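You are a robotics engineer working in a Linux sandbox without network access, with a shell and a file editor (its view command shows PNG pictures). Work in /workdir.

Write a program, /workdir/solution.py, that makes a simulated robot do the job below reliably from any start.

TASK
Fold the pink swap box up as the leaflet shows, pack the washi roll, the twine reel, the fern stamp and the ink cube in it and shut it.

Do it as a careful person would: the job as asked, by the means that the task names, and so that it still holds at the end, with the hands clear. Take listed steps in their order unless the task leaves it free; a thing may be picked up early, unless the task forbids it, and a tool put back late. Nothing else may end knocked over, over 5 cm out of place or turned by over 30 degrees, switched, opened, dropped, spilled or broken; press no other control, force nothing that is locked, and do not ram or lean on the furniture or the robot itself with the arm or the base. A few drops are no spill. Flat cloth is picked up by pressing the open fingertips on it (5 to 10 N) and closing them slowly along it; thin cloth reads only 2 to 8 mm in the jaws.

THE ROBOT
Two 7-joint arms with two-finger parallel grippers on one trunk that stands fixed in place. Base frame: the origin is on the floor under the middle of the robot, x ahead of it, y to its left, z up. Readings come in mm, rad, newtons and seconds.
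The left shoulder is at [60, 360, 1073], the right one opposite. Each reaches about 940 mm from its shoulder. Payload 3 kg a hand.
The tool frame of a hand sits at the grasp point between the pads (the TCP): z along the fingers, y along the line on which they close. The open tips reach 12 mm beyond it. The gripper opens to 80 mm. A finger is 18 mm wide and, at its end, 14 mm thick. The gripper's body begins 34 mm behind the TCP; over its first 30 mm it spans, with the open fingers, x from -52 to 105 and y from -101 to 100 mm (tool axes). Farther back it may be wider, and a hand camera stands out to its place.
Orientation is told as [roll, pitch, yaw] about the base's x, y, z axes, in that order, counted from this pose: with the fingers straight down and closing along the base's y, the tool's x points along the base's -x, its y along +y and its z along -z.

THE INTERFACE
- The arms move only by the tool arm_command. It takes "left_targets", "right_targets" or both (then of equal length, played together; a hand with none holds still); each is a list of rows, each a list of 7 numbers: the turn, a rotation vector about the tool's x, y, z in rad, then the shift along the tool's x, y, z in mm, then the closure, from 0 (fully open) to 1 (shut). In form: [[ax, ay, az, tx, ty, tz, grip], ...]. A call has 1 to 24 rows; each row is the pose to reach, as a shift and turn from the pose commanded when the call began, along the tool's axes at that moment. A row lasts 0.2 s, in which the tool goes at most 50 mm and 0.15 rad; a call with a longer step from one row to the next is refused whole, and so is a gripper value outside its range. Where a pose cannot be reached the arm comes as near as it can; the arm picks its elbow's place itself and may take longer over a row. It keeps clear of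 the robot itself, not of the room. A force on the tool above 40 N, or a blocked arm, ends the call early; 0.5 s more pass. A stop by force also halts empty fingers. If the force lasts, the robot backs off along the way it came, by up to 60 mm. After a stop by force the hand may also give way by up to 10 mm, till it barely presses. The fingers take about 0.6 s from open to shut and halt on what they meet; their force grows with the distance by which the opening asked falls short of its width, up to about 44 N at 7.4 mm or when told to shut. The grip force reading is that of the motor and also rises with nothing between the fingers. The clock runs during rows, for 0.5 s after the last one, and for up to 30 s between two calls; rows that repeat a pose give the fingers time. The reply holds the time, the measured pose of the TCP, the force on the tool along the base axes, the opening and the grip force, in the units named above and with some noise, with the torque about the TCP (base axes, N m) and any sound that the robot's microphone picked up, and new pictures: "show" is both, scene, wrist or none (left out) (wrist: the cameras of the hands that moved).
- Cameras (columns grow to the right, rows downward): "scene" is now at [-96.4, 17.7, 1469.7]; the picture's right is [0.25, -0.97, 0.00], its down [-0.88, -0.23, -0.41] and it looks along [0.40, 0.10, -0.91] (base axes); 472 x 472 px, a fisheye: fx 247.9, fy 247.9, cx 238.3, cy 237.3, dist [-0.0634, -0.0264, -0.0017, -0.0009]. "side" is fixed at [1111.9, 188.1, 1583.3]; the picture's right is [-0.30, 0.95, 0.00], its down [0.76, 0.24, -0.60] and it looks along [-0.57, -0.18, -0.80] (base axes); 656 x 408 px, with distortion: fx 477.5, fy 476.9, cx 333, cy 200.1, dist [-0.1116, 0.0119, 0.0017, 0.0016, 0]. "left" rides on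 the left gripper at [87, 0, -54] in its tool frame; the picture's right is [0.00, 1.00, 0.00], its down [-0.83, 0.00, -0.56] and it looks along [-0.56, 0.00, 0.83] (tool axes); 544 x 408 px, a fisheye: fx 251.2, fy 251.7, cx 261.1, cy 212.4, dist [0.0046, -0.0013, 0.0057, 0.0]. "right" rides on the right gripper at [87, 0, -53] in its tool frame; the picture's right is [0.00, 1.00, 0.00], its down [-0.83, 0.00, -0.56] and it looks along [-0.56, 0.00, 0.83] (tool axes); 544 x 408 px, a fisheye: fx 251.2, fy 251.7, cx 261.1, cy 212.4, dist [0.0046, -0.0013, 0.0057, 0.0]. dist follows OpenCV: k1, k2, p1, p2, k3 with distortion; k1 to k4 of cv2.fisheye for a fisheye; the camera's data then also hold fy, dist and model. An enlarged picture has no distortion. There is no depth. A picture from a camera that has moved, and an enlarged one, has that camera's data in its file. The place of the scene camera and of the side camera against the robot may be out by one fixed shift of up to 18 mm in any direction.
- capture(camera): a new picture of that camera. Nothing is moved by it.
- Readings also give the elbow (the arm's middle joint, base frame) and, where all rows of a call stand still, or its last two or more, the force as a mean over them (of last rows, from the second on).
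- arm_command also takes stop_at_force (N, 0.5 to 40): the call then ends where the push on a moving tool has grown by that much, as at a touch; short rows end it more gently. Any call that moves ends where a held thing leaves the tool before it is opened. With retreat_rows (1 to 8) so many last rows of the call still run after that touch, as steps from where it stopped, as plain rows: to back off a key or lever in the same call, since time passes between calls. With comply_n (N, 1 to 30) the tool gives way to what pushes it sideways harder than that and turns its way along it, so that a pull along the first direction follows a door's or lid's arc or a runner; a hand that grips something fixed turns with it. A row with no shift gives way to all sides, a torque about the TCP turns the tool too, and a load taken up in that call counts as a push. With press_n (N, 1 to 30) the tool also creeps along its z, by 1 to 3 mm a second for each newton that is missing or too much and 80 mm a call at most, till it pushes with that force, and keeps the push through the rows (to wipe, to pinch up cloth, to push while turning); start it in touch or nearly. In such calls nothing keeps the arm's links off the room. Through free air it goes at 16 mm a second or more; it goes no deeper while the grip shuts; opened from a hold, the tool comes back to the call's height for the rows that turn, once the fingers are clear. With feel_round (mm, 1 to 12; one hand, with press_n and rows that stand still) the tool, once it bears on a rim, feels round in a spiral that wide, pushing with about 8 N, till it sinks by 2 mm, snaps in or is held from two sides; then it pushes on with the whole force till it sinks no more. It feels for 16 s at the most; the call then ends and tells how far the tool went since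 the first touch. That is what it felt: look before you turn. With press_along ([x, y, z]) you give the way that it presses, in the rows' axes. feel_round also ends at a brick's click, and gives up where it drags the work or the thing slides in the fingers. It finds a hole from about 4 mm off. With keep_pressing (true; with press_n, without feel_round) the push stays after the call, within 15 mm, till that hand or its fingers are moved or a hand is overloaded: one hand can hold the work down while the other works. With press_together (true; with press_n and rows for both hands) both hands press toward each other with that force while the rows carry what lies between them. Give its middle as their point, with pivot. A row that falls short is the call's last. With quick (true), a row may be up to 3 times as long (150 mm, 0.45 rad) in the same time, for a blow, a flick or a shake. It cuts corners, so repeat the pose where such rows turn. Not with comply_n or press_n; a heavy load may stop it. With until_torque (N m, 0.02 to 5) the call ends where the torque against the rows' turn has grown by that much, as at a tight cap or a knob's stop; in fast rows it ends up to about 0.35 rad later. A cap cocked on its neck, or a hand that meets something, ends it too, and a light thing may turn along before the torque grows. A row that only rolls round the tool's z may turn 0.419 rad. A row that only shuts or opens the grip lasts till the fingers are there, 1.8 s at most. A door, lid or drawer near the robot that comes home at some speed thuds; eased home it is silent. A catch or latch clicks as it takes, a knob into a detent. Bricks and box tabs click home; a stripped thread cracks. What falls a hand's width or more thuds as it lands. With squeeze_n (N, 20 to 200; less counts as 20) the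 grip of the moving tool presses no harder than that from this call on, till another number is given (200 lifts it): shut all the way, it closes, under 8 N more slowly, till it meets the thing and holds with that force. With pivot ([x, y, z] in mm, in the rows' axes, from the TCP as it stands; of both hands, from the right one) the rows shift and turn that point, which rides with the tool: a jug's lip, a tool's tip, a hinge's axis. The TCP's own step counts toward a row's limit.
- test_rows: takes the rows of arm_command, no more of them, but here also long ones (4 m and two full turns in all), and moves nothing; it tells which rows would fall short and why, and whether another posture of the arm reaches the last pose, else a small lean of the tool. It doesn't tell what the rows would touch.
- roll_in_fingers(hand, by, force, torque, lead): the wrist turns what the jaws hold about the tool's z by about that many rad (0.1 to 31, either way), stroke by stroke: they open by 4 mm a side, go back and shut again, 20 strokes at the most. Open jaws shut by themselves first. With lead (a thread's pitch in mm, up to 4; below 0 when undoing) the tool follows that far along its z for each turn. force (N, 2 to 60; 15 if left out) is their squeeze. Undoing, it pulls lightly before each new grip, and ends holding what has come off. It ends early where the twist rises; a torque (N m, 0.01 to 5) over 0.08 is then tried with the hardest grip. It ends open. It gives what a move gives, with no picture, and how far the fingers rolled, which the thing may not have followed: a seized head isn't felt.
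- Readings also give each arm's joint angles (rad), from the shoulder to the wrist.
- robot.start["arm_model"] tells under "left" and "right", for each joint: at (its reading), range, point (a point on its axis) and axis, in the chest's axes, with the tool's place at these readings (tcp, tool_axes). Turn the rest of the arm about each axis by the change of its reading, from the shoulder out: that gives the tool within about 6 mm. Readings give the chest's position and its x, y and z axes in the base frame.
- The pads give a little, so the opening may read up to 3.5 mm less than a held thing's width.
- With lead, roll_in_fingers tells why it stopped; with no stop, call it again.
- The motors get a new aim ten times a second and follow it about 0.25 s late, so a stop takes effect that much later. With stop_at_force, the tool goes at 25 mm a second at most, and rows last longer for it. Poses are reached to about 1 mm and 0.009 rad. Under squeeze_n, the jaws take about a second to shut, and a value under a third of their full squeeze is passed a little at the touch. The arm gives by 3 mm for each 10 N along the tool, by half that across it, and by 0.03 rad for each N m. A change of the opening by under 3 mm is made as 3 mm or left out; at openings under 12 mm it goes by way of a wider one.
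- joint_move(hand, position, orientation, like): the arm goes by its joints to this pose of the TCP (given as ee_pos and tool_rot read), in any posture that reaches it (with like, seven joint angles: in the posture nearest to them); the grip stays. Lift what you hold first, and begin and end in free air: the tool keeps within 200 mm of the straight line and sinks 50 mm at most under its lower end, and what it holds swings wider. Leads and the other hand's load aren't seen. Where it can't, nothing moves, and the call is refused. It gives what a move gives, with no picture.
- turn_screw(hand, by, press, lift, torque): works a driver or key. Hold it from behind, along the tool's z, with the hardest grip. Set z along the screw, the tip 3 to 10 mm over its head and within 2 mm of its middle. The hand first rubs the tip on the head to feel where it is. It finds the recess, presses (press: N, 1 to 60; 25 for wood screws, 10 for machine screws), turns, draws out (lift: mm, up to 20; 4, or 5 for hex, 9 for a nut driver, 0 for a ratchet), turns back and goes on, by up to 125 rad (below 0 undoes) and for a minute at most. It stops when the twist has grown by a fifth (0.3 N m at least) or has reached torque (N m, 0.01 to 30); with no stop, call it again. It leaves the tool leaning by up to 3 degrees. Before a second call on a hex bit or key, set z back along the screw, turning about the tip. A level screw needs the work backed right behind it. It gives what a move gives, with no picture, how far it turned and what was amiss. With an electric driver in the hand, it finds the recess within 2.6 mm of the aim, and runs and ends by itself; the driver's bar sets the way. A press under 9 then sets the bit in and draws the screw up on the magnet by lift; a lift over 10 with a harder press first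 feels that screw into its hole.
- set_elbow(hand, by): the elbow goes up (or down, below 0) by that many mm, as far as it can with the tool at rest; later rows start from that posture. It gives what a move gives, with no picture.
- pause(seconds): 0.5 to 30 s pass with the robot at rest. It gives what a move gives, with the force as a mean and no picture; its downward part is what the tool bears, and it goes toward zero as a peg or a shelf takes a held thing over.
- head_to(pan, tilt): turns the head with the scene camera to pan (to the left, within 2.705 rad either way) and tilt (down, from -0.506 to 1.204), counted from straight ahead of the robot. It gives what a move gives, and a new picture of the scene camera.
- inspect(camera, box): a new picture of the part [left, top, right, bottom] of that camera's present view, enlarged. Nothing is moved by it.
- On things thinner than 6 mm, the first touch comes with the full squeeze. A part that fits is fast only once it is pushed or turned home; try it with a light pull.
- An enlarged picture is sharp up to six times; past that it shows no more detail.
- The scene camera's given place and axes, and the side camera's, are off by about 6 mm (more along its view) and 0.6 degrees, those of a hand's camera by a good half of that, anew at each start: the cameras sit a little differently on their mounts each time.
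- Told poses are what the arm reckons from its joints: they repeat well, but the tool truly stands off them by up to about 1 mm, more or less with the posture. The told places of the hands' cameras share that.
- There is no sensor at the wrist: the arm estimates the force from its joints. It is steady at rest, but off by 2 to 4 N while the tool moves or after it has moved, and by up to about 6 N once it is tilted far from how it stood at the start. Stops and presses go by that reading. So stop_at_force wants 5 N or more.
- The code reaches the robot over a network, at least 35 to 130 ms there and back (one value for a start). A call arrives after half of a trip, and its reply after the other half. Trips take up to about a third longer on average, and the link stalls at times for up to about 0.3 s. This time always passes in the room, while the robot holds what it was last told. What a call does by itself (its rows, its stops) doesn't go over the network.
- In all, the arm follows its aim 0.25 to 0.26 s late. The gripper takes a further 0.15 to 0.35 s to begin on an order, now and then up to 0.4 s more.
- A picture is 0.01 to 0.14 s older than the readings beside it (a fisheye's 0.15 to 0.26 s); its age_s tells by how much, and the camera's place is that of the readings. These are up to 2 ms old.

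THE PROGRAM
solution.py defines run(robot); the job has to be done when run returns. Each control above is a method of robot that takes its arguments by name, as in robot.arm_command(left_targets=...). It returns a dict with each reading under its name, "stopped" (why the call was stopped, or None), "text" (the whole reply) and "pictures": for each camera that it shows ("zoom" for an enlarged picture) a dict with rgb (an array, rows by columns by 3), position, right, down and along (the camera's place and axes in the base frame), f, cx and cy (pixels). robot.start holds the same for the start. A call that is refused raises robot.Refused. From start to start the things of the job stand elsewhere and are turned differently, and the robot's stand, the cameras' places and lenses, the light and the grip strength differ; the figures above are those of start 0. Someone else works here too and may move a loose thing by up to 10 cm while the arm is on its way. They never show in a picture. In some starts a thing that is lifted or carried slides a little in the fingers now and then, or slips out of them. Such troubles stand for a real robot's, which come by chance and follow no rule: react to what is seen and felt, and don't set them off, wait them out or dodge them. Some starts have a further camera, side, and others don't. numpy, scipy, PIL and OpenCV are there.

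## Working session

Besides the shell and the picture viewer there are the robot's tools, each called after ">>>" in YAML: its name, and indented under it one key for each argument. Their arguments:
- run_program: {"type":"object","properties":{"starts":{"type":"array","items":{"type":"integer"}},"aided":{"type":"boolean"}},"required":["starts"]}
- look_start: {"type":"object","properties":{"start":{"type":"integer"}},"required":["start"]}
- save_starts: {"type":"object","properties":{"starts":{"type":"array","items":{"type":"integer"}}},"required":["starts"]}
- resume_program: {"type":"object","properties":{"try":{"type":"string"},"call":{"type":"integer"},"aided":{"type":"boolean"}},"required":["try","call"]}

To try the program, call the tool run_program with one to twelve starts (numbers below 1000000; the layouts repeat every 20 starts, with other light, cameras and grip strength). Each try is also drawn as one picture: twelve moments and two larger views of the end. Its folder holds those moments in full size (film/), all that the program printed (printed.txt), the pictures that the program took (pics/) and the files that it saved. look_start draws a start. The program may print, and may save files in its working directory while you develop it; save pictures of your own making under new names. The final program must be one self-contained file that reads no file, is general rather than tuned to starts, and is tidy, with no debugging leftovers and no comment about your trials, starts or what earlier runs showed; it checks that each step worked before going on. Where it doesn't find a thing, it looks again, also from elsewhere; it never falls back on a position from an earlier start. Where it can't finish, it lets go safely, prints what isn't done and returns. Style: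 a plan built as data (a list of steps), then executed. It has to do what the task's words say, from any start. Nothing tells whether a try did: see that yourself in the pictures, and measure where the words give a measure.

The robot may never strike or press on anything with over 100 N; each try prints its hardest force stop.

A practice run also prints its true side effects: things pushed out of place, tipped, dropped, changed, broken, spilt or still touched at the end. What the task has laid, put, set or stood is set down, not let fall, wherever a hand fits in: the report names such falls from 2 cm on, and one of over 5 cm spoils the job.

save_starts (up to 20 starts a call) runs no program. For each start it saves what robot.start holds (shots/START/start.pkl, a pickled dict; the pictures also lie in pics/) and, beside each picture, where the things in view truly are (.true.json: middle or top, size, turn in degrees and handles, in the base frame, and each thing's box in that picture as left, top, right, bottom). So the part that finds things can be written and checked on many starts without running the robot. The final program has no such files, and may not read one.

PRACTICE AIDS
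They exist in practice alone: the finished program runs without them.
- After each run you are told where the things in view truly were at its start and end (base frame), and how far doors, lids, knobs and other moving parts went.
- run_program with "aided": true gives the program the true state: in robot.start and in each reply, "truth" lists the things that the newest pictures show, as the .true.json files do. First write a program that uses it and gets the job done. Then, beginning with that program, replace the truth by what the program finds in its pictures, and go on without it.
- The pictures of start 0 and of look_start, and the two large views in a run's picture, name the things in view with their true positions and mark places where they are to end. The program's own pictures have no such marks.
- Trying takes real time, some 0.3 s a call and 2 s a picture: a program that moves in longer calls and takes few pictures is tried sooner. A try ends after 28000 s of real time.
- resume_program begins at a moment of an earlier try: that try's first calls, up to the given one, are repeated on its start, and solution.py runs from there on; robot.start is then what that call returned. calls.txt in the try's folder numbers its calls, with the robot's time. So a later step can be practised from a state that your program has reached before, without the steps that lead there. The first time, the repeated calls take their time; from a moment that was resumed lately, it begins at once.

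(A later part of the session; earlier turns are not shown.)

```bash
cd /workdir; ls; wc -l src/*; cat mkd.sh mkf.sh; cat src/1_head.py src/2_arms.py
```

```text
__pycache__
arm.py
fake.py
lay.py
lib0.py
lib1.py
mk.sh
mkd.sh
mkf.sh
mkr.py
my
pics
pp.sh
pr.sh
runs
sheet.py
shots
solution.py
src
srch.py
srch2.py
srch3.py
start0
steps1.py
steps2.py
steps3.py
steps4.py
steps5.py
steps6.py
t1.py
t2.py
viz.py
vl.py
vs.py
   51 src/1_head.py
  178 src/2_arms.py
   95 src/3_model.py
  264 src/4a_view.py
  192 src/4b_sight.py
   62 src/4c_goods.py
  712 src/5_job.py
  101 src/6_plan.py
   71 src/dev_log.py
    6 src/dev_pack.py
    4 src/dev_quiet.py
   61 src/dev_sight.py
   24 src/dev_tail.py
 1821 total
#!/bin/bash
# development build
cat src/1_head.py src/2_arms.py src/3_model.py src/4a_view.py src/4c_goods.py src/4b_sight.py src/5_job.py src/6_plan.py src/dev_tail.py src/dev_log.py src/dev_quiet.py "$@" > solution.py && python3 -m py_compile solution.py
#!/bin/bash
# final build
cat src/1_head.py src/2_arms.py src/3_model.py src/4a_view.py src/4c_goods.py src/4b_sight.py src/5_job.py src/6_plan.py > solution.py && python3 -m py_compile solution.py
"""Folds the pink swap box as its leaflet shows, packs the four goods in it and shuts it.

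Lengths are in mm and angles in degrees. Most places are given in the box frame: its origin lies on
the table under the middle of the box's floor, x points to the far side, y to the lid and z up.
"""
import re
from dataclasses import dataclass, field
from functools import partial
from typing import Callable, NamedTuple, Optional

import cv2
import numpy as np
from scipy.optimize import least_squares
from scipy.spatial.transform import Rotation

HANDS = ('left', 'right')
OTHER = {'left': 'right', 'right': 'left'}
UP = np.array([0.0, 0.0, 1.0])


class Trouble(Exception):
    """Something did not go as planned; the step may be tried again."""


def vec(*values):
    return np.array(values, float)


def sin(degrees):
    return np.sin(np.radians(degrees))


def cos(degrees):
    return np.cos(np.radians(degrees))


def turn(x=0.0, y=0.0, z=0.0):
    """The matrix of a rotation vector in degrees."""
    return cv2.Rodrigues(np.radians(vec(x, y, z)))[0]


def wrap(angle, middle=0.0, period=360.0):
    """The like of the angle that lies nearest to the middle."""
    return (angle - middle + period / 2) % period + middle - period / 2


def span(first, last, step):
    """Evenly spaced values from first to last, no further apart than step."""
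    return np.linspace(first, last, int(np.ceil(abs(last - first) / step - 1e-9)) + 1)


# ---------------------------------------------------------------------------------------------- arms

FINGERS_DOWN = np.diag([-1.0, 1.0, -1.0])
TIP = (0, 0, 12)                            # the end of the fingers, in tool axes
WRIST = 207.0                               # from the grasp point back to the wrist's joint
FINGER_WIDTH, FINGER_THICKNESS, FULL_OPENING = 18.0, 13.3, 80.0
SHOULDER = {'left': vec(60, 360), 'right': vec(60, -360)}
SHOULDER_HEIGHT, ARM_LENGTH, WRIST_OFFSET = 1073.0, 695.0, 88.0
MIDDLE_YAW = {'left': -45.0, 'right': 45.0}     # of the wrist's range, seen from the shoulder


def attitude(yaw, to_x=0.0, to_y=0.0):
    """Fingers down and turned by yaw, with the wrist leaning toward x and y by so many degrees."""
    return turn(-to_y, to_x, 0) @ turn(z=yaw) @ FINGERS_DOWN


class Pose(NamedTuple):
    """A place of the tool in the base frame, and the jaws' opening (None keeps it)."""
    position: np.ndarray
    axes: np.ndarray
    width: Optional[float] = None

    def raised(self, by):
        return self._replace(position=self.position + by * UP)

    def shifted(self, x, y):
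        return self._replace(position=self.position + (x, y, 0))

    def turned(self, rotation, about):
        return Pose(about + rotation @ (self.position - about), rotation @ self.axes, self.width)

    @property
    def tip(self):
        return self.position + self.axes @ TIP


def reaches(hand, pose):
    """Whether the wrist of a hand that points down stays well within the arm's length."""
    wrist = pose.position - WRIST * pose.axes[:, 2]
    return np.hypot(np.linalg.norm(wrist[:2] - SHOULDER[hand]) - WRIST_OFFSET, wrist[2] - SHOULDER_HEIGHT) < ARM_LENGTH


class Arms:
    """Plays paths of base-frame poses on the robot and keeps its latest readings."""

    def __init__(self, robot):
        self.robot = robot
        self.reply = robot.start
        self.aim = {hand: self.measured(hand)._replace(width=self.opening(hand)) for hand in HANDS}
        self.carrying = False
        self.clicks = 0

    def measured(self, hand):
        axes = Rotation.from_euler('xyz', self.reply[f'{hand}_tool_rot']).as_matrix() @ FINGERS_DOWN
        return Pose(vec(*self.reply[f'{hand}_ee_pos']), axes)

    def opening(self, hand):
        return min(max(self.reply[f'{hand}_width'], 0.0), FULL_OPENING)

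    def force(self, hand):
        return vec(*self.reply[f'{hand}_contact_force'])

    def settle(self, hand):
        """Counts the next rows from where the hand really is."""
        self.aim[hand] = self.measured(hand)._replace(width=self.aim[hand].width)

    def elbow(self, hand):
        return vec(*self.reply[f'{hand}_elbow'])

    def pause(self, seconds):
        self.reply = self.robot.pause(seconds=seconds)

    @staticmethod
    def _numbers(hand, pose):
        """A pose as position, yaw, leans and opening, with the yaw inside the wrist's range."""
        back = -pose.axes[:, 2]
        lean = back[:2] * np.degrees(np.arccos(min(back[2], 1.0))) / max(np.hypot(*back[:2]), 1e-9)
        level = turn(lean[1], -lean[0], 0) @ pose.axes @ FINGERS_DOWN
        reach = pose.position[:2] - SHOULDER[hand]
        middle = MIDDLE_YAW[hand] + np.degrees(np.arctan2(reach[1], reach[0]))
        yaw = wrap(np.degrees(np.arctan2(level[1, 0], level[0, 0])), middle)
        return vec(*pose.position, yaw, *lean, pose.width)

    def _rows(self, paths, step, swing):
        """Cuts the paths into rows of equal count, none longer than step and swing."""
        rows = {hand: [] for hand in paths}
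        start = dict(self.aim)
        for poses in zip(*paths.values()):
            legs = {}
            for hand, pose in zip(paths, poses):
                pose = pose if pose.width is not None else pose._replace(width=start[hand].width)
                legs[hand] = self._numbers(hand, start[hand]), self._numbers(hand, pose)
                start[hand] = pose
            count = max(max(np.linalg.norm((b - a)[:3]) / step, np.linalg.norm((b - a)[3:6]) / swing)
                        for a, b in legs.values())
            for hand, (a, b) in legs.items():
                for n in np.linspace(a, b, max(1, int(np.ceil(count - 1e-6))) + 1)[1:]:
                    rows[hand].append(Pose(n[:3], attitude(*n[3:6]), n[6]))
        return rows

    def _target(self, hand, pose):
        now = self.aim[hand]
        rotation = Rotation.from_matrix(now.axes.T @ pose.axes).as_rotvec()
        closure = np.clip(1 - pose.width / FULL_OPENING, 0, 1)
        return [float(v) for v in (*rotation, *now.axes.T @ (pose.position - now.position), closure)]

    def move(self, paths, step=45.0, swing=6.8, dwell=0, **options):
        """Plays a list of poses for each hand. Returns False where the touch asked for ended it."""
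        rows = self._rows(paths, step, swing)
        rows = {hand: poses + poses[-1:] * dwell for hand, poses in rows.items()}
        while any(rows.values()):
            batch = {hand: poses[:24] for hand, poses in rows.items()}
            targets = {f'{hand}_targets': [self._target(hand, p) for p in batch[hand]] for hand in batch}
            self.reply = self.robot.arm_command(**targets, **options)
            text, stopped = self.reply['text'], self.reply['stopped'] or ''
            self.clicks += sum(sounds.count('click') for sounds in re.findall(r'heard:.*', text))
            row = re.search(r'row (\d+)', stopped)
            played = int(row.group(1)) if row else 24
            short = 'out of reach' in text
            for hand, poses in batch.items():
                self.aim[hand] = goal = poses[:played][-1]
                if stopped or short or 'press_n' in options:
                    self.settle(hand)
                if short and np.linalg.norm(self.aim[hand].position - goal.position) > 6:
                    raise Trouble('a pose is out of reach')
            if 'as much as' in stopped:
                return False
            if stopped and (self.carrying or 'left the tool' not in stopped):
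                raise Trouble(stopped)
            rows = {hand: poses[played:] for hand, poses in rows.items()}
            if stopped:
                rows = self._rows(rows, step, swing)
        return True

    def go(self, hand, *poses, **options):
        return self.move({hand: poses}, **options)

    def jaws(self, hand, width, **options):
        self.go(hand, self.aim[hand]._replace(width=width), dwell=3, **options)

    def bear(self, hand, newtons, keep=True):
        """Pushes straight down with a force; with keep the push stays while the other hand works."""
        way = [float(v) for v in -UP @ self.aim[hand].axes]
        self.go(hand, self.aim[hand], dwell=6, press_n=newtons, press_along=way, keep_pressing=keep)

    def rise(self, hand, height):
        """Goes straight up until the fingertips are at that height, if they are lower."""
        if height > self.aim[hand].tip[2] + 1:
            self.go(hand, self.aim[hand].raised(height - self.aim[hand].tip[2]), step=30, dwell=1)
            self.settle(hand)

    def untwist(self, hand):
        """Brings the elbow back over the arm where the shoulder has wound itself up."""
        joints = self.reply[f'{hand}_joint angles']
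        if abs(joints[2]) < 1.0:
            return
        reach = self.aim[hand].position[:2] - SHOULDER[hand]
        heading = np.arctan2(reach[1], reach[0]) * np.sign(MIDDLE_YAW[hand])
        like = [float(v) for v in (heading, 0, 0, joints[3], 0, joints[5], joints[6])]
        try:
            self.reply = self.robot.joint_move(hand=hand, like=like,
                                               position=list(self.reply[f'{hand}_ee_pos']),
                                               orientation=list(self.reply[f'{hand}_tool_rot']))
        except self.robot.Refused:
            return
        self.settle(hand)

    def fly(self, hand, pose, height, **options):
        """Goes to a pose by way of free air: up to the height, across, and straight down."""
        self.rise(hand, height)
        above = pose.raised(max(0.0, height - pose.tip[2]))
        self.go(hand, above, dwell=1)
        self.untwist(hand)
        if above.position[2] > pose.position[2] + 1:
            self.go(hand, pose, dwell=1, **options)
        self.settle(hand)
```

```bash
cd /workdir; cat src/3_model.py; sed -n 1,370p src/5_job.py
```

```text
# ---------------------------------------------------------------------------------------------- the box

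CARD = 2.8
FLOOR_X, FLOOR_Y = 74.0, 79.0               # from the middle to the creases round the floor
WALL, WALL_TOP = 43.5, 6.0
LID_X, LID_LENGTH = 70.0, 145.5
SIDE_WIDTH, WING_WIDTH, TUCK_WIDTH = 42.0, 33.5, 35.0
EAR_Y = 75.5
RIM = WALL + CARD                           # height of the standing walls
FRONT_MIDDLE = -FLOOR_Y + WALL_TOP / 2      # y of the middle of the double front wall


class Panel(NamedTuple):
    """A part of the flat blank; it folds up about the line from hinge along axis."""
    parent: Optional[str]
    hinge: tuple
    axis: tuple
    outline: tuple


def both_halves(*points):
    return points + tuple((-x, y) for x, y in reversed(points))


def build_panels():
    panels = {
        'floor': Panel(None, (0, 0), (1, 0), both_halves((74, -79), (74, 79))),
        'front wall': Panel('floor', (0, -79), (-1, 0), both_halves((75, -122), (75, -79))),
        'wall top': Panel('front wall', (0, -122), (-1, 0), both_halves((71, -128), (71, -122))),
        'inner wall': Panel('wall top', (0, -128), (-1, 0), both_halves(
            (22, -167.7), (24, -170.5), (57, -170.5), (59, -167.7), (68, -167.7), (70.7, -128))),
        'back wall': Panel('floor', (0, 79), (1, 0), both_halves((73, 79), (73, 122.5))),
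        'lid': Panel('back wall', (0, 122.5), (1, 0), both_halves((70, 122.5), (70, 269.5))),
        'tuck': Panel('lid', (0, 269.5), (1, 0), both_halves((65, 269.5), (52.5, 304))),
    }
    far = {
        'side': Panel('floor', (74, 0), (0, -1), ((74, -75), (116, -75), (116, 76), (74, 76))),
        'front ear': Panel('{} side', (0, -75), (-1, 0),
                           ((77, -75), (77, -129.3), (104.3, -129.3), (114, -110.5), (114, -75))),
        'back ear': Panel('{} side', (0, 76), (1, 0),
                          ((77, 76), (114, 76), (114, 107), (104, 126.3), (77, 126.3))),
        'wing': Panel('lid', (70, 0), (0, -1), ((70, 130), (76, 131.5), (82, 135.5), (89, 143), (96, 153.5),
                                                (103.5, 167), (103.5, 249.5), (70, 262.5))),
    }
    for name, p in far.items():
        for side, s in (('far', 1), ('near', -1)):
            panels[f'{side} {name}'] = Panel(p.parent.format(side), (s * p.hinge[0], p.hinge[1]),
                                             (p.axis[0], s * p.axis[1]),
                                             tuple((s * x, y) for x, y in p.outline[::s]))
    return panels


PANELS = build_panels()


class Looks(NamedTuple):
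    """Colours as the logarithms of red, green and blue, counted from those of the tray."""
    side: tuple
    top: tuple
    marks: tuple = ()                       # ellipses on the top: half axes, turn and colour


class Item(NamedTuple):
    """One of the goods: its size and looks, and where and with which yaw of the hand it is set in the box."""
    name: str
    length: float
    width: float                            # the size that the jaws close on
    height: float
    period: float                           # the least turn that leaves it as it was; 0 for a round thing
    looks: Looks
    slot: tuple
    slot_yaw: float


WHITE, GREY, BOX_PINK = (0.05, 0.08, 0.05), (-0.8, -0.8, -0.8), (-0.15, -0.6, -0.45)
ITEMS = (
    Item('washi roll', 45, 45, 20, 0,
         Looks((-1.4, -0.8, -0.8), (-0.7, -0.2, -0.15), ((16, 16, 0, WHITE), (14, 14, 0, GREY))), (-28, 37), 155),
    Item('twine reel', 36, 36, 30, 0,
         Looks((-0.7, -1.4, -1.35), (0.0, -0.2, -0.48)), (29, 38), 25),
    Item('fern stamp', 47.5, 33.5, 22, 180,
         Looks((-0.55, -0.8, -1.1), (0.16, 0.05, -0.18), ((22, 6.5, 31, (-0.4, -0.5, -0.7)),)), (29, -23), 180),
    Item('ink cube', 33, 33, 21, 90,
         Looks((-0.9, -1.2, -1.4), (-0.58, -0.9, -1.15), ((13.5, 13.5, 0, WHITE),)), (-30, -23), 180),
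)
FOOT = 3.5                                  # the goods stand about this high: on the tray or on the card
TRAY_HALF, GOODS_HALF = 85.0, 40.0          # from the tray's middle to its rim and to the rows of goods


class Spot(NamedTuple):
    """Where an item stands: the middle of its foot in the base frame, and its turn."""
    foot: np.ndarray
    yaw: float


# ---------------------------------------------------------------------------------------------- the job

CRUISE = 150                                # fingertips this high over the table clear the open box
SHORTEST_REACH = 480                        # nearer than this the left wrist cannot turn to the box


class Station(NamedTuple):
    """Where the box's middle should stand for a part of the work."""
    x: float                                # what suits the arms best
    y: float
    depth: tuple                            # least and greatest distance from the table's edge
    room: float                             # least distance from the tray


STATIONS = {
    'blank': Station(0, 170, (40, 40), 205),
    'ears': Station(SHORTEST_REACH, 170, (40, 122), 205),
    'lid': Station(0, 60, (42, 42), 105),
    'wing': Station(520, 60, (42, 82), 98),
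    'goods': Station(520, 60, (82, 130), 98),
    'shutting': Station(520, 148, (82, 130), 170),
}


class Job:
    """What is known of the scene, and moves that are given in the box frame."""

    def __init__(self, robot):
        self.arms = Arms(robot)
        self.sight = Sight(robot, self.arms)
        self.attempt = 0
        self.untouched = False              # whether the hands have left the box alone since the last look
        self.holder = 'left'                # the hand that last pinned the card
        self.seated = False                 # whether the rolled wall has been pressed down firmly

    @property
    def angle(self):
        return self.sight.angles

    def pose(self, point, axes, by=TIP, width=None, place=None):
        """The pose that puts the tool's point `by` at a point of the box frame."""
        x, y, yaw = self.sight.place if place is None else place
        frame = turn(z=yaw)
        return Pose(vec(x, y, self.sight.table) + frame @ (vec(*point) - axes @ by), frame @ axes, width)

    def go(self, hand, point, axes, by=TIP, width=None, **options):
        return self.arms.go(hand, self.pose(point, axes, by, width), **options)

    def fly(self, hand, point, axes, by=TIP, width=None, height=CRUISE):
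        self.arms.fly(hand, self.pose(point, axes, by, width), self.sight.table + height)

    def rise(self, hand, height=CRUISE):
        self.arms.rise(hand, self.sight.table + height)

    def before_touching(self):
        if self.untouched:
            self.sight.check_box_stayed()
        self.untouched = False

    def press(self, hand, point, axes, newtons, width, by=TIP, keep=True):
        """Comes down on the card at a point and pins it there."""
        point = vec(*point)
        self.fly(hand, point + 55 * UP, axes, by, width)
        self.before_touching()
        self.go(hand, point + 6 * UP, axes, by, step=15)
        self.go(hand, point - 5 * UP, axes, by, step=2, stop_at_force=6)
        self.arms.bear(hand, newtons, keep)
        self.holder = hand
        if abs(self.arms.measured(hand).position[2] - self.pose(point, axes, by).position[2]) > 6:
            raise Trouble('the card is not where the hand was to hold it')

    def pin_end(self, hand, newtons):
        """Pins the wall that still lies flat at this hand's end of the floor, leaning away from the other hand."""
        sy = 1 if hand == 'left' else -1
        self.press(hand, (12, 103 * sy, 6), attitude(-90 * sy, 0, 25 * sy), newtons, 60)

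    def stand_back(self, height=CRUISE + 10):
        """Takes the hands to where their cameras see the whole box, one from each end."""
        inward = max(0.0, SHORTEST_REACH - self.sight.place[0])
        posts = {'left': self.pose((inward, 240, height), attitude(-90), width=FULL_OPENING),
                 'right': self.pose((0, -180, height), attitude(90), width=FULL_OPENING)}
        for hand in HANDS:
            self.rise(hand)
        for hand in sorted(HANDS, key=lambda h: np.linalg.norm(self.arms.aim[h].position - posts[OTHER[h]].position)):
            self.arms.fly(hand, posts[hand], self.sight.table + CRUISE)

    def look(self, loose, expected):
        """Finds the box anew, and the angles of the creases that may have moved."""
        for height in (CRUISE + 10, CRUISE + 60, CRUISE + 110):
            self.stand_back(height)
            if self.sight.find_box(loose, expected):
                self.untouched = True
                return
        raise Trouble('the box is not to be seen')

    def let_go(self):
        """Sets down what is carried and frees both hands, the one that pins the card last."""
        for hand in (OTHER[self.holder], self.holder):
            try:
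                self.arms.settle(hand)
                if hand == 'right' and self.arms.carrying:
                    self.arms.carrying = False
                    above = self.arms.aim[hand].tip[2] - self.sight.table
                    self.arms.go(hand, self.arms.aim[hand].raised(3 - above), stop_at_force=6)
                if 4 < self.arms.opening(hand) < 50:
                    self.arms.jaws(hand, self.arms.opening(hand) + 10, squeeze_n=200)
                self.rise(hand)
            except Trouble as trouble:
                print(f'The {hand} hand could not rise: {trouble}')

    def station(self, name):
        """Where on the table the box has to stand for a part of the work, as x, y and yaw."""
        station = STATIONS[name]
        y = max(station.y, self.sight.tray_end + station.room)
        edge = self.sight.edge_at(y)
        return vec(np.clip(station.x, edge + station.depth[0], edge + station.depth[1]), y, self.sight.edge_yaw)

    def knows_table(self):
        return self.sight.edge_point is not None

    def knows_goods(self):
        return self.sight.tray_end is not None

    def stands_at(self, name, slack=1.0):
        """Whether the box is near enough to a station; slack widens what is allowed."""
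        return bool(np.all(abs(self.sight.place - self.station(name)) < slack * vec(5, 14, 2.5)))

    def within_reach(self, name):
        return self.sight.place[0] > min(self.station(name)[0], SHORTEST_REACH) - 15 and self.stands_at(name, 4)

    def strip_depth(self):
        """How far from the table's edge the middle of the front strip's end lies."""
        x, y, _ = self.pose((0, -170, 0), FINGERS_DOWN).position
        return x - self.sight.edge_at(y)

    def overhangs(self, name):
        return self.angle['front wall'] > 20 or 28 < self.strip_depth() < 49 and self.stands_at(name, 2)

    def strip_is_creased(self):
        return self.angle['wall top'] + self.angle['inner wall'] > 28

    def tabs_are_home(self):
        return self.seated and self.arms.clicks > 0

    def back_is_creased(self):
        return self.angle['back wall'] + self.angle['lid'] > 6

    def holds(self, item):
        off = self.sight.in_box_frame(self.sight.spots[item.name].foot) - item.slot
        return bool(np.linalg.norm(off) < 9)


def survey(job):
    """Finds the blank and the table, trues the cameras on the blank and feels the table's height."""
    sight, arms = job.sight, job.arms
    sight.spot_blank()
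    middle = vec(np.clip(sight.place[0], 520, 590), np.clip(sight.place[1], 60, 170), 0)
    views = []
    for hand, point, axes in (('right', (-60, -300, 200), attitude(45)),
                              ('left', (0, 60, 200), attitude(0)),
                              ('left', (60, 80, 200), attitude(180)),
                              ('left', (30, 240, 180), attitude(-90)),
                              ('right', (0, -100, 200), attitude(0)),
                              ('right', (0, -60, 200), attitude(180, -15, 0)),
                              ('right', (30, -180, 180), attitude(90))):
        arms.fly(hand, job.pose(point, axes, width=FULL_OPENING, place=middle), sight.table + 180)
        views.append(sight.view(hand))
    views.append(sight.view('scene'))
    sight.calibrate(views)
    job.untouched = True
    job.fly('right', (0, -260, CRUISE), attitude(90))
    job.press('left', (10, 20, CARD), attitude(0), 10, FULL_OPENING, keep=False)
    sight.table = arms.measured('left').tip[2] - CARD - 0.3
    sight.calibrate(views, table_is_felt=True)
    sight.edge_point, sight.edge_yaw = find_edge(views[:-1], sight.table, sight.place)
    job.stand_back()


def search_for(job, items):
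    """Looks down on the table from one place after another until all these goods have been seen."""
    sight, missing = job.sight, {item.name for item in items}
    places = [sight.spots[name].foot[:2] for name in missing if name in sight.spots][:1]
    places += [(sight.edge_at(y) + depth, y) for y, depth in
               ((-170, 120), (-40, 120), (-300, 120), (80, 100), (-170, 190), (-420, 120))]
    for x, y in places:
        job.arms.fly('right', Pose(vec(x, y - 20, sight.table + 170), attitude(90), FULL_OPENING),
                     sight.table + CRUISE)
        missing -= sight.find_goods(sight.view('right'), [item for item in items if item.name in missing], (x, y), 128)
        if not missing:
            return
    raise Trouble('not to be seen: ' + ', '.join(sorted(missing)))


def find_tray(job):
    """Finds the goods; their square tells how far the tray reaches toward the box."""
    search_for(job, ITEMS)
    y = np.array([spot.foot[1] for spot in job.sight.spots.values()])
    job.sight.tray_end = y.mean() + np.clip((y.max() - y.mean()) / GOODS_HALF, 1, 1.42) * TRAY_HALF


def drag_blank(job, station):
    """Slides the blank under the open fingertips of both hands, or of the left where the right is too far."""
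    arms, before = job.arms, job.sight.place.copy()
    way = job.station(station) - before
    if way[0] < -60:
        way[0] += 15                        # a long way toward the table's edge ends short of it
    way *= 1.12                             # the card lags behind the fingers
    holds = {'left': ((10, 150, CARD), attitude(0), FULL_OPENING), 'right': ((12, -102, CARD), attitude(90), 60)}
    if not all(reaches('right', job.pose(*holds['right'][:2], place=place)) for place in (before, before + way)):
        holds, way[2] = {'left': ((10, 20, CARD), attitude(0), FULL_OPENING)}, 0
    for hand, (point, axes, width) in holds.items():
        job.press(hand, point, axes, 10, width, keep=False)
    shares = np.linspace(0, 1, 5)[1:]
    arms.move({hand: [arms.aim[hand].turned(turn(z=way[2] * share), vec(*before[:2], 0)).shifted(*way[:2] * share)
                      for share in shares] for hand in holds}, step=6, swing=1.7)
    job.sight.shift_box(before + way / 1.12)


def grip_front_wall(job):
    job.fly('right', (0, FRONT_MIDDLE, 70), attitude(180), width=30)
    job.before_touching()
    if not job.go('right', (0, FRONT_MIDDLE, 24), attitude(180), stop_at_force=10):
        raise Trouble('the fingers did not pass the front wall')
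    job.arms.jaws('right', 0, squeeze_n=30)
    if not 6 < job.arms.opening('right') < 14:
        raise Trouble('the front wall is not in the jaws')


def free_front_wall(job):
    job.seated = False                      # handling lifts the inner wall a little
    job.arms.jaws('right', 28, squeeze_n=200)
    job.rise('right')


def move_box(job, station):
    """Slides the box by its front wall."""
    goal = job.station(station)
    grip_front_wall(job)
    job.arms.go('right', job.pose((0, FRONT_MIDDLE, 24), attitude(180), place=goal), step=15, swing=3, dwell=1)
    job.sight.shift_box(goal)
    free_front_wall(job)


def against(hinge, outward, angle, reach, axes):
    """Where the shut fingers' tip stands while they bear on a flap's outside, reach from its crease."""
    outward = vec(*outward, 0)
    normal = outward * sin(angle) - UP * cos(angle)
    inward = -normal @ axes
    corner = np.tanh(inward / 0.1) * (FINGER_WIDTH / 2 - 1, FINGER_THICKNESS - 1, 0) - UP + inward
    along = np.cross(outward, UP)
    offset = axes @ corner
    offset -= offset @ along * along
    return vec(*hinge) + reach * (outward * cos(angle) + UP * sin(angle)) + normal * CARD / 2 - offset


class Flap(NamedTuple):
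    """A flat flap that one hand folds over with its shut fingers while the other pins the card."""
    hand: str
    hinge: tuple                            # the point of the crease where the fingers work
    outward: tuple
    width: float
    attitudes: tuple                        # of the hand, at the start and with the flap laid over
    fold_to: float                          # past its goal, since card springs back
    seconds: float
    holder: tuple                           # point, attitude and opening of the other hand
    rock: float = 0.0                       # tilt over the table's edge that lifts it; 0 where it overhangs


LID_HOLDER = ((-23, 193, 7), (42, -22.3, -20.1), 76)
FLAPS = {
    'far side': Flap('left', (FLOOR_X, 62), (1, 0), SIDE_WIDTH, ((0, 25, 0), (0, 25, 0)), 156, 12,
                     ((-25, -56, 6), (90, 0, -20), 76), rock=10),
    'near side': Flap('right', (-FLOOR_X, -56), (-1, 0), SIDE_WIDTH, ((180, -30, 0), (180, -30, 0)), 156, 12,
                      ((30, 37, 5), (-180, 18, 0), 68)),
    'far wing': Flap('left', (LID_X, 235), (1, 0), WING_WIDTH, ((-14, 25, 10), (-14, 25, 10)), 112, 0.5,
                     LID_HOLDER, rock=10),
    'tuck': Flap('left', (43, 268), (0, 1), TUCK_WIDTH, ((-100, 0, 23), (-100, 0, 23)), 172, 12,
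                 LID_HOLDER, rock=13),
    'near wing': Flap('right', (-LID_X, 184), (-1, 0), WING_WIDTH, ((153, -28, -8), (152, -44, -8)), 117, 0.5,
                      ((16, 195, 6), (-158, 22.3, 9), 76)),
}


def fold_flap(job, name):
    """Gets the fingers under a flap, folds it past its goal and holds it there for a while."""
    flap, arms = FLAPS[name], job.arms
    hand, holder = flap.hand, OTHER[flap.hand]
    hinge, outward, start = (*flap.hinge, CARD / 2), vec(*flap.outward, 0), attitude(*flap.attitudes[0])

    def on_flap(angle):
        first, last = np.array(flap.attitudes)
        axes = attitude(*first + (last - first) * np.interp(angle, (60, 150), (0, 1)))
        reach = flap.width * np.interp(angle, (0, 60, 130), (0.86, 0.79, 0.74))
        return job.pose(against(hinge, flap.outward, angle, reach, axes), axes)

    under = against(hinge, flap.outward, 0, flap.width - 5, start)
    lowest = abs(start[2, :2]) @ (FINGER_WIDTH / 2, FINGER_THICKNESS)
    under[2] = lowest + 1.5 if flap.rock else under[2] - 16
    outside = under + 17 * outward
    point, lean, width = flap.holder
    aside = (*outside[:2], CRUISE) if hand == 'left' else (outside[0] - 10, -130, 90)   # clear of the other arm
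    job.fly(hand, aside, start, width=0)
    job.press(holder, point, attitude(*lean), 10 if flap.rock else 22, width, keep=not flap.rock)
    job.go(hand, outside + 45 * UP, start)
    job.go(hand, outside, start, step=20)
    if flap.rock:
        level, y = arms.aim[holder], arms.aim[holder].position[1]
        tilt = turn(*turn(z=job.sight.edge_yaw) @ (0, -flap.rock, 0))
        arms.go(holder, level.turned(tilt, vec(job.sight.edge_at(y), y, job.sight.table)), swing=2.3, dwell=2)
    job.go(hand, under, start, step=10)
    if flap.rock:
        arms.go(holder, level, swing=1.7, dwell=2)
        arms.bear(holder, 22)
    top = flap.fold_to + 6 * job.attempt
    arms.go(hand, *map(on_flap, span(30 if flap.rock else 0, top, 10)), step=6, dwell=2)
    arms.pause(flap.seconds + 5 * job.attempt)
    arms.go(hand, *map(on_flap, span(top, 0.35 * top, 20)), step=15)
    job.go(hand, outside + 45 * UP, start, step=20)
    job.go(hand, aside, start)


def fold_ears(job, end):
    """Swings the two ears of one end inward with the inside of an open finger."""
    sy, hand = (-1, 'right') if end == 'front' else (1, 'left')
    width, axes = 40, attitude(-90 * sy)

    def on_ear(sx, angle):
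        reach = np.interp(angle, (0, 60, 90, 90.1, 150), (43, 39, 43, 30, 32))
        x, y = vec(80, EAR_Y) + reach * vec(-sin(angle), cos(angle)) + CARD / 2 * vec(cos(angle), sin(angle))
        pad = x - (FINGER_THICKNESS if angle > 90 else 0)
        return vec(sx * (pad - width / 2), sy * (y + FINGER_WIDTH / 2), 6)

    job.pin_end(OTHER[hand], 20)
    for side, sx in (('far', 1), ('near', -1)):
        if job.angle[f'{side} {end} ear'] > 76:
            continue
        start = on_ear(sx, min(job.angle[f'{side} {end} ear'], 0)) + (sx * 14, 0, 0)
        job.fly(hand, start + 60 * UP, axes, width=width, height=66)
        job.go(hand, start, axes, step=25)
        angles = (*span(0, 120, 15), 130, 140 + 4 * job.attempt)
        job.arms.go(hand, *(job.pose(on_ear(sx, a), axes) for a in angles), step=8, dwell=1)
        job.arms.pause(6 + 5 * job.attempt)
        job.arms.go(hand, *(job.pose(on_ear(sx, a), axes) for a in (130, 110, 95, 80)))
        job.rise(hand, 66)


def square_sides(job):
    """Nudges the sides upright again after their ears have pulled them outward."""
    width, axes = 50, attitude(-90)
    job.pin_end('right', 15)
    for sx in (-1, 1):
        away, home = sx * (98 - width / 2), sx * (FLOOR_X + 0.4 - job.attempt * 2 - width / 2)
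        job.fly('left', (away, 45, 22), axes, width=width, height=66)
        job.go('left', (home, 45, 22), axes, step=6, dwell=2)
        job.go('left', (away - sx * 8, 45, 22), axes, step=6)


def on_strip(roll, reach, wall=90.0):
    """The y and z of a point on the outside of the inner wall, and its normal, while it is rolled over."""
    lean = wall - 90
    top = vec(-FLOOR_Y - 43 * cos(wall), CARD / 2 + 43 * sin(wall))
    normal = vec(-cos(lean + roll), sin(lean + roll))
    point = (top + WALL_TOP * vec(sin(lean + roll / 2), cos(lean + roll / 2))
             + reach * vec(sin(lean + roll), cos(lean + roll)))
    return point + normal * CARD / 2, normal


def raise_front_wall(job):
    """Lifts the front strip from beyond the table's edge, stands it up and creases its top inward."""
    axes, corner, arms = attitude(90, 0, -25), (-7, 0, 11), job.arms
```

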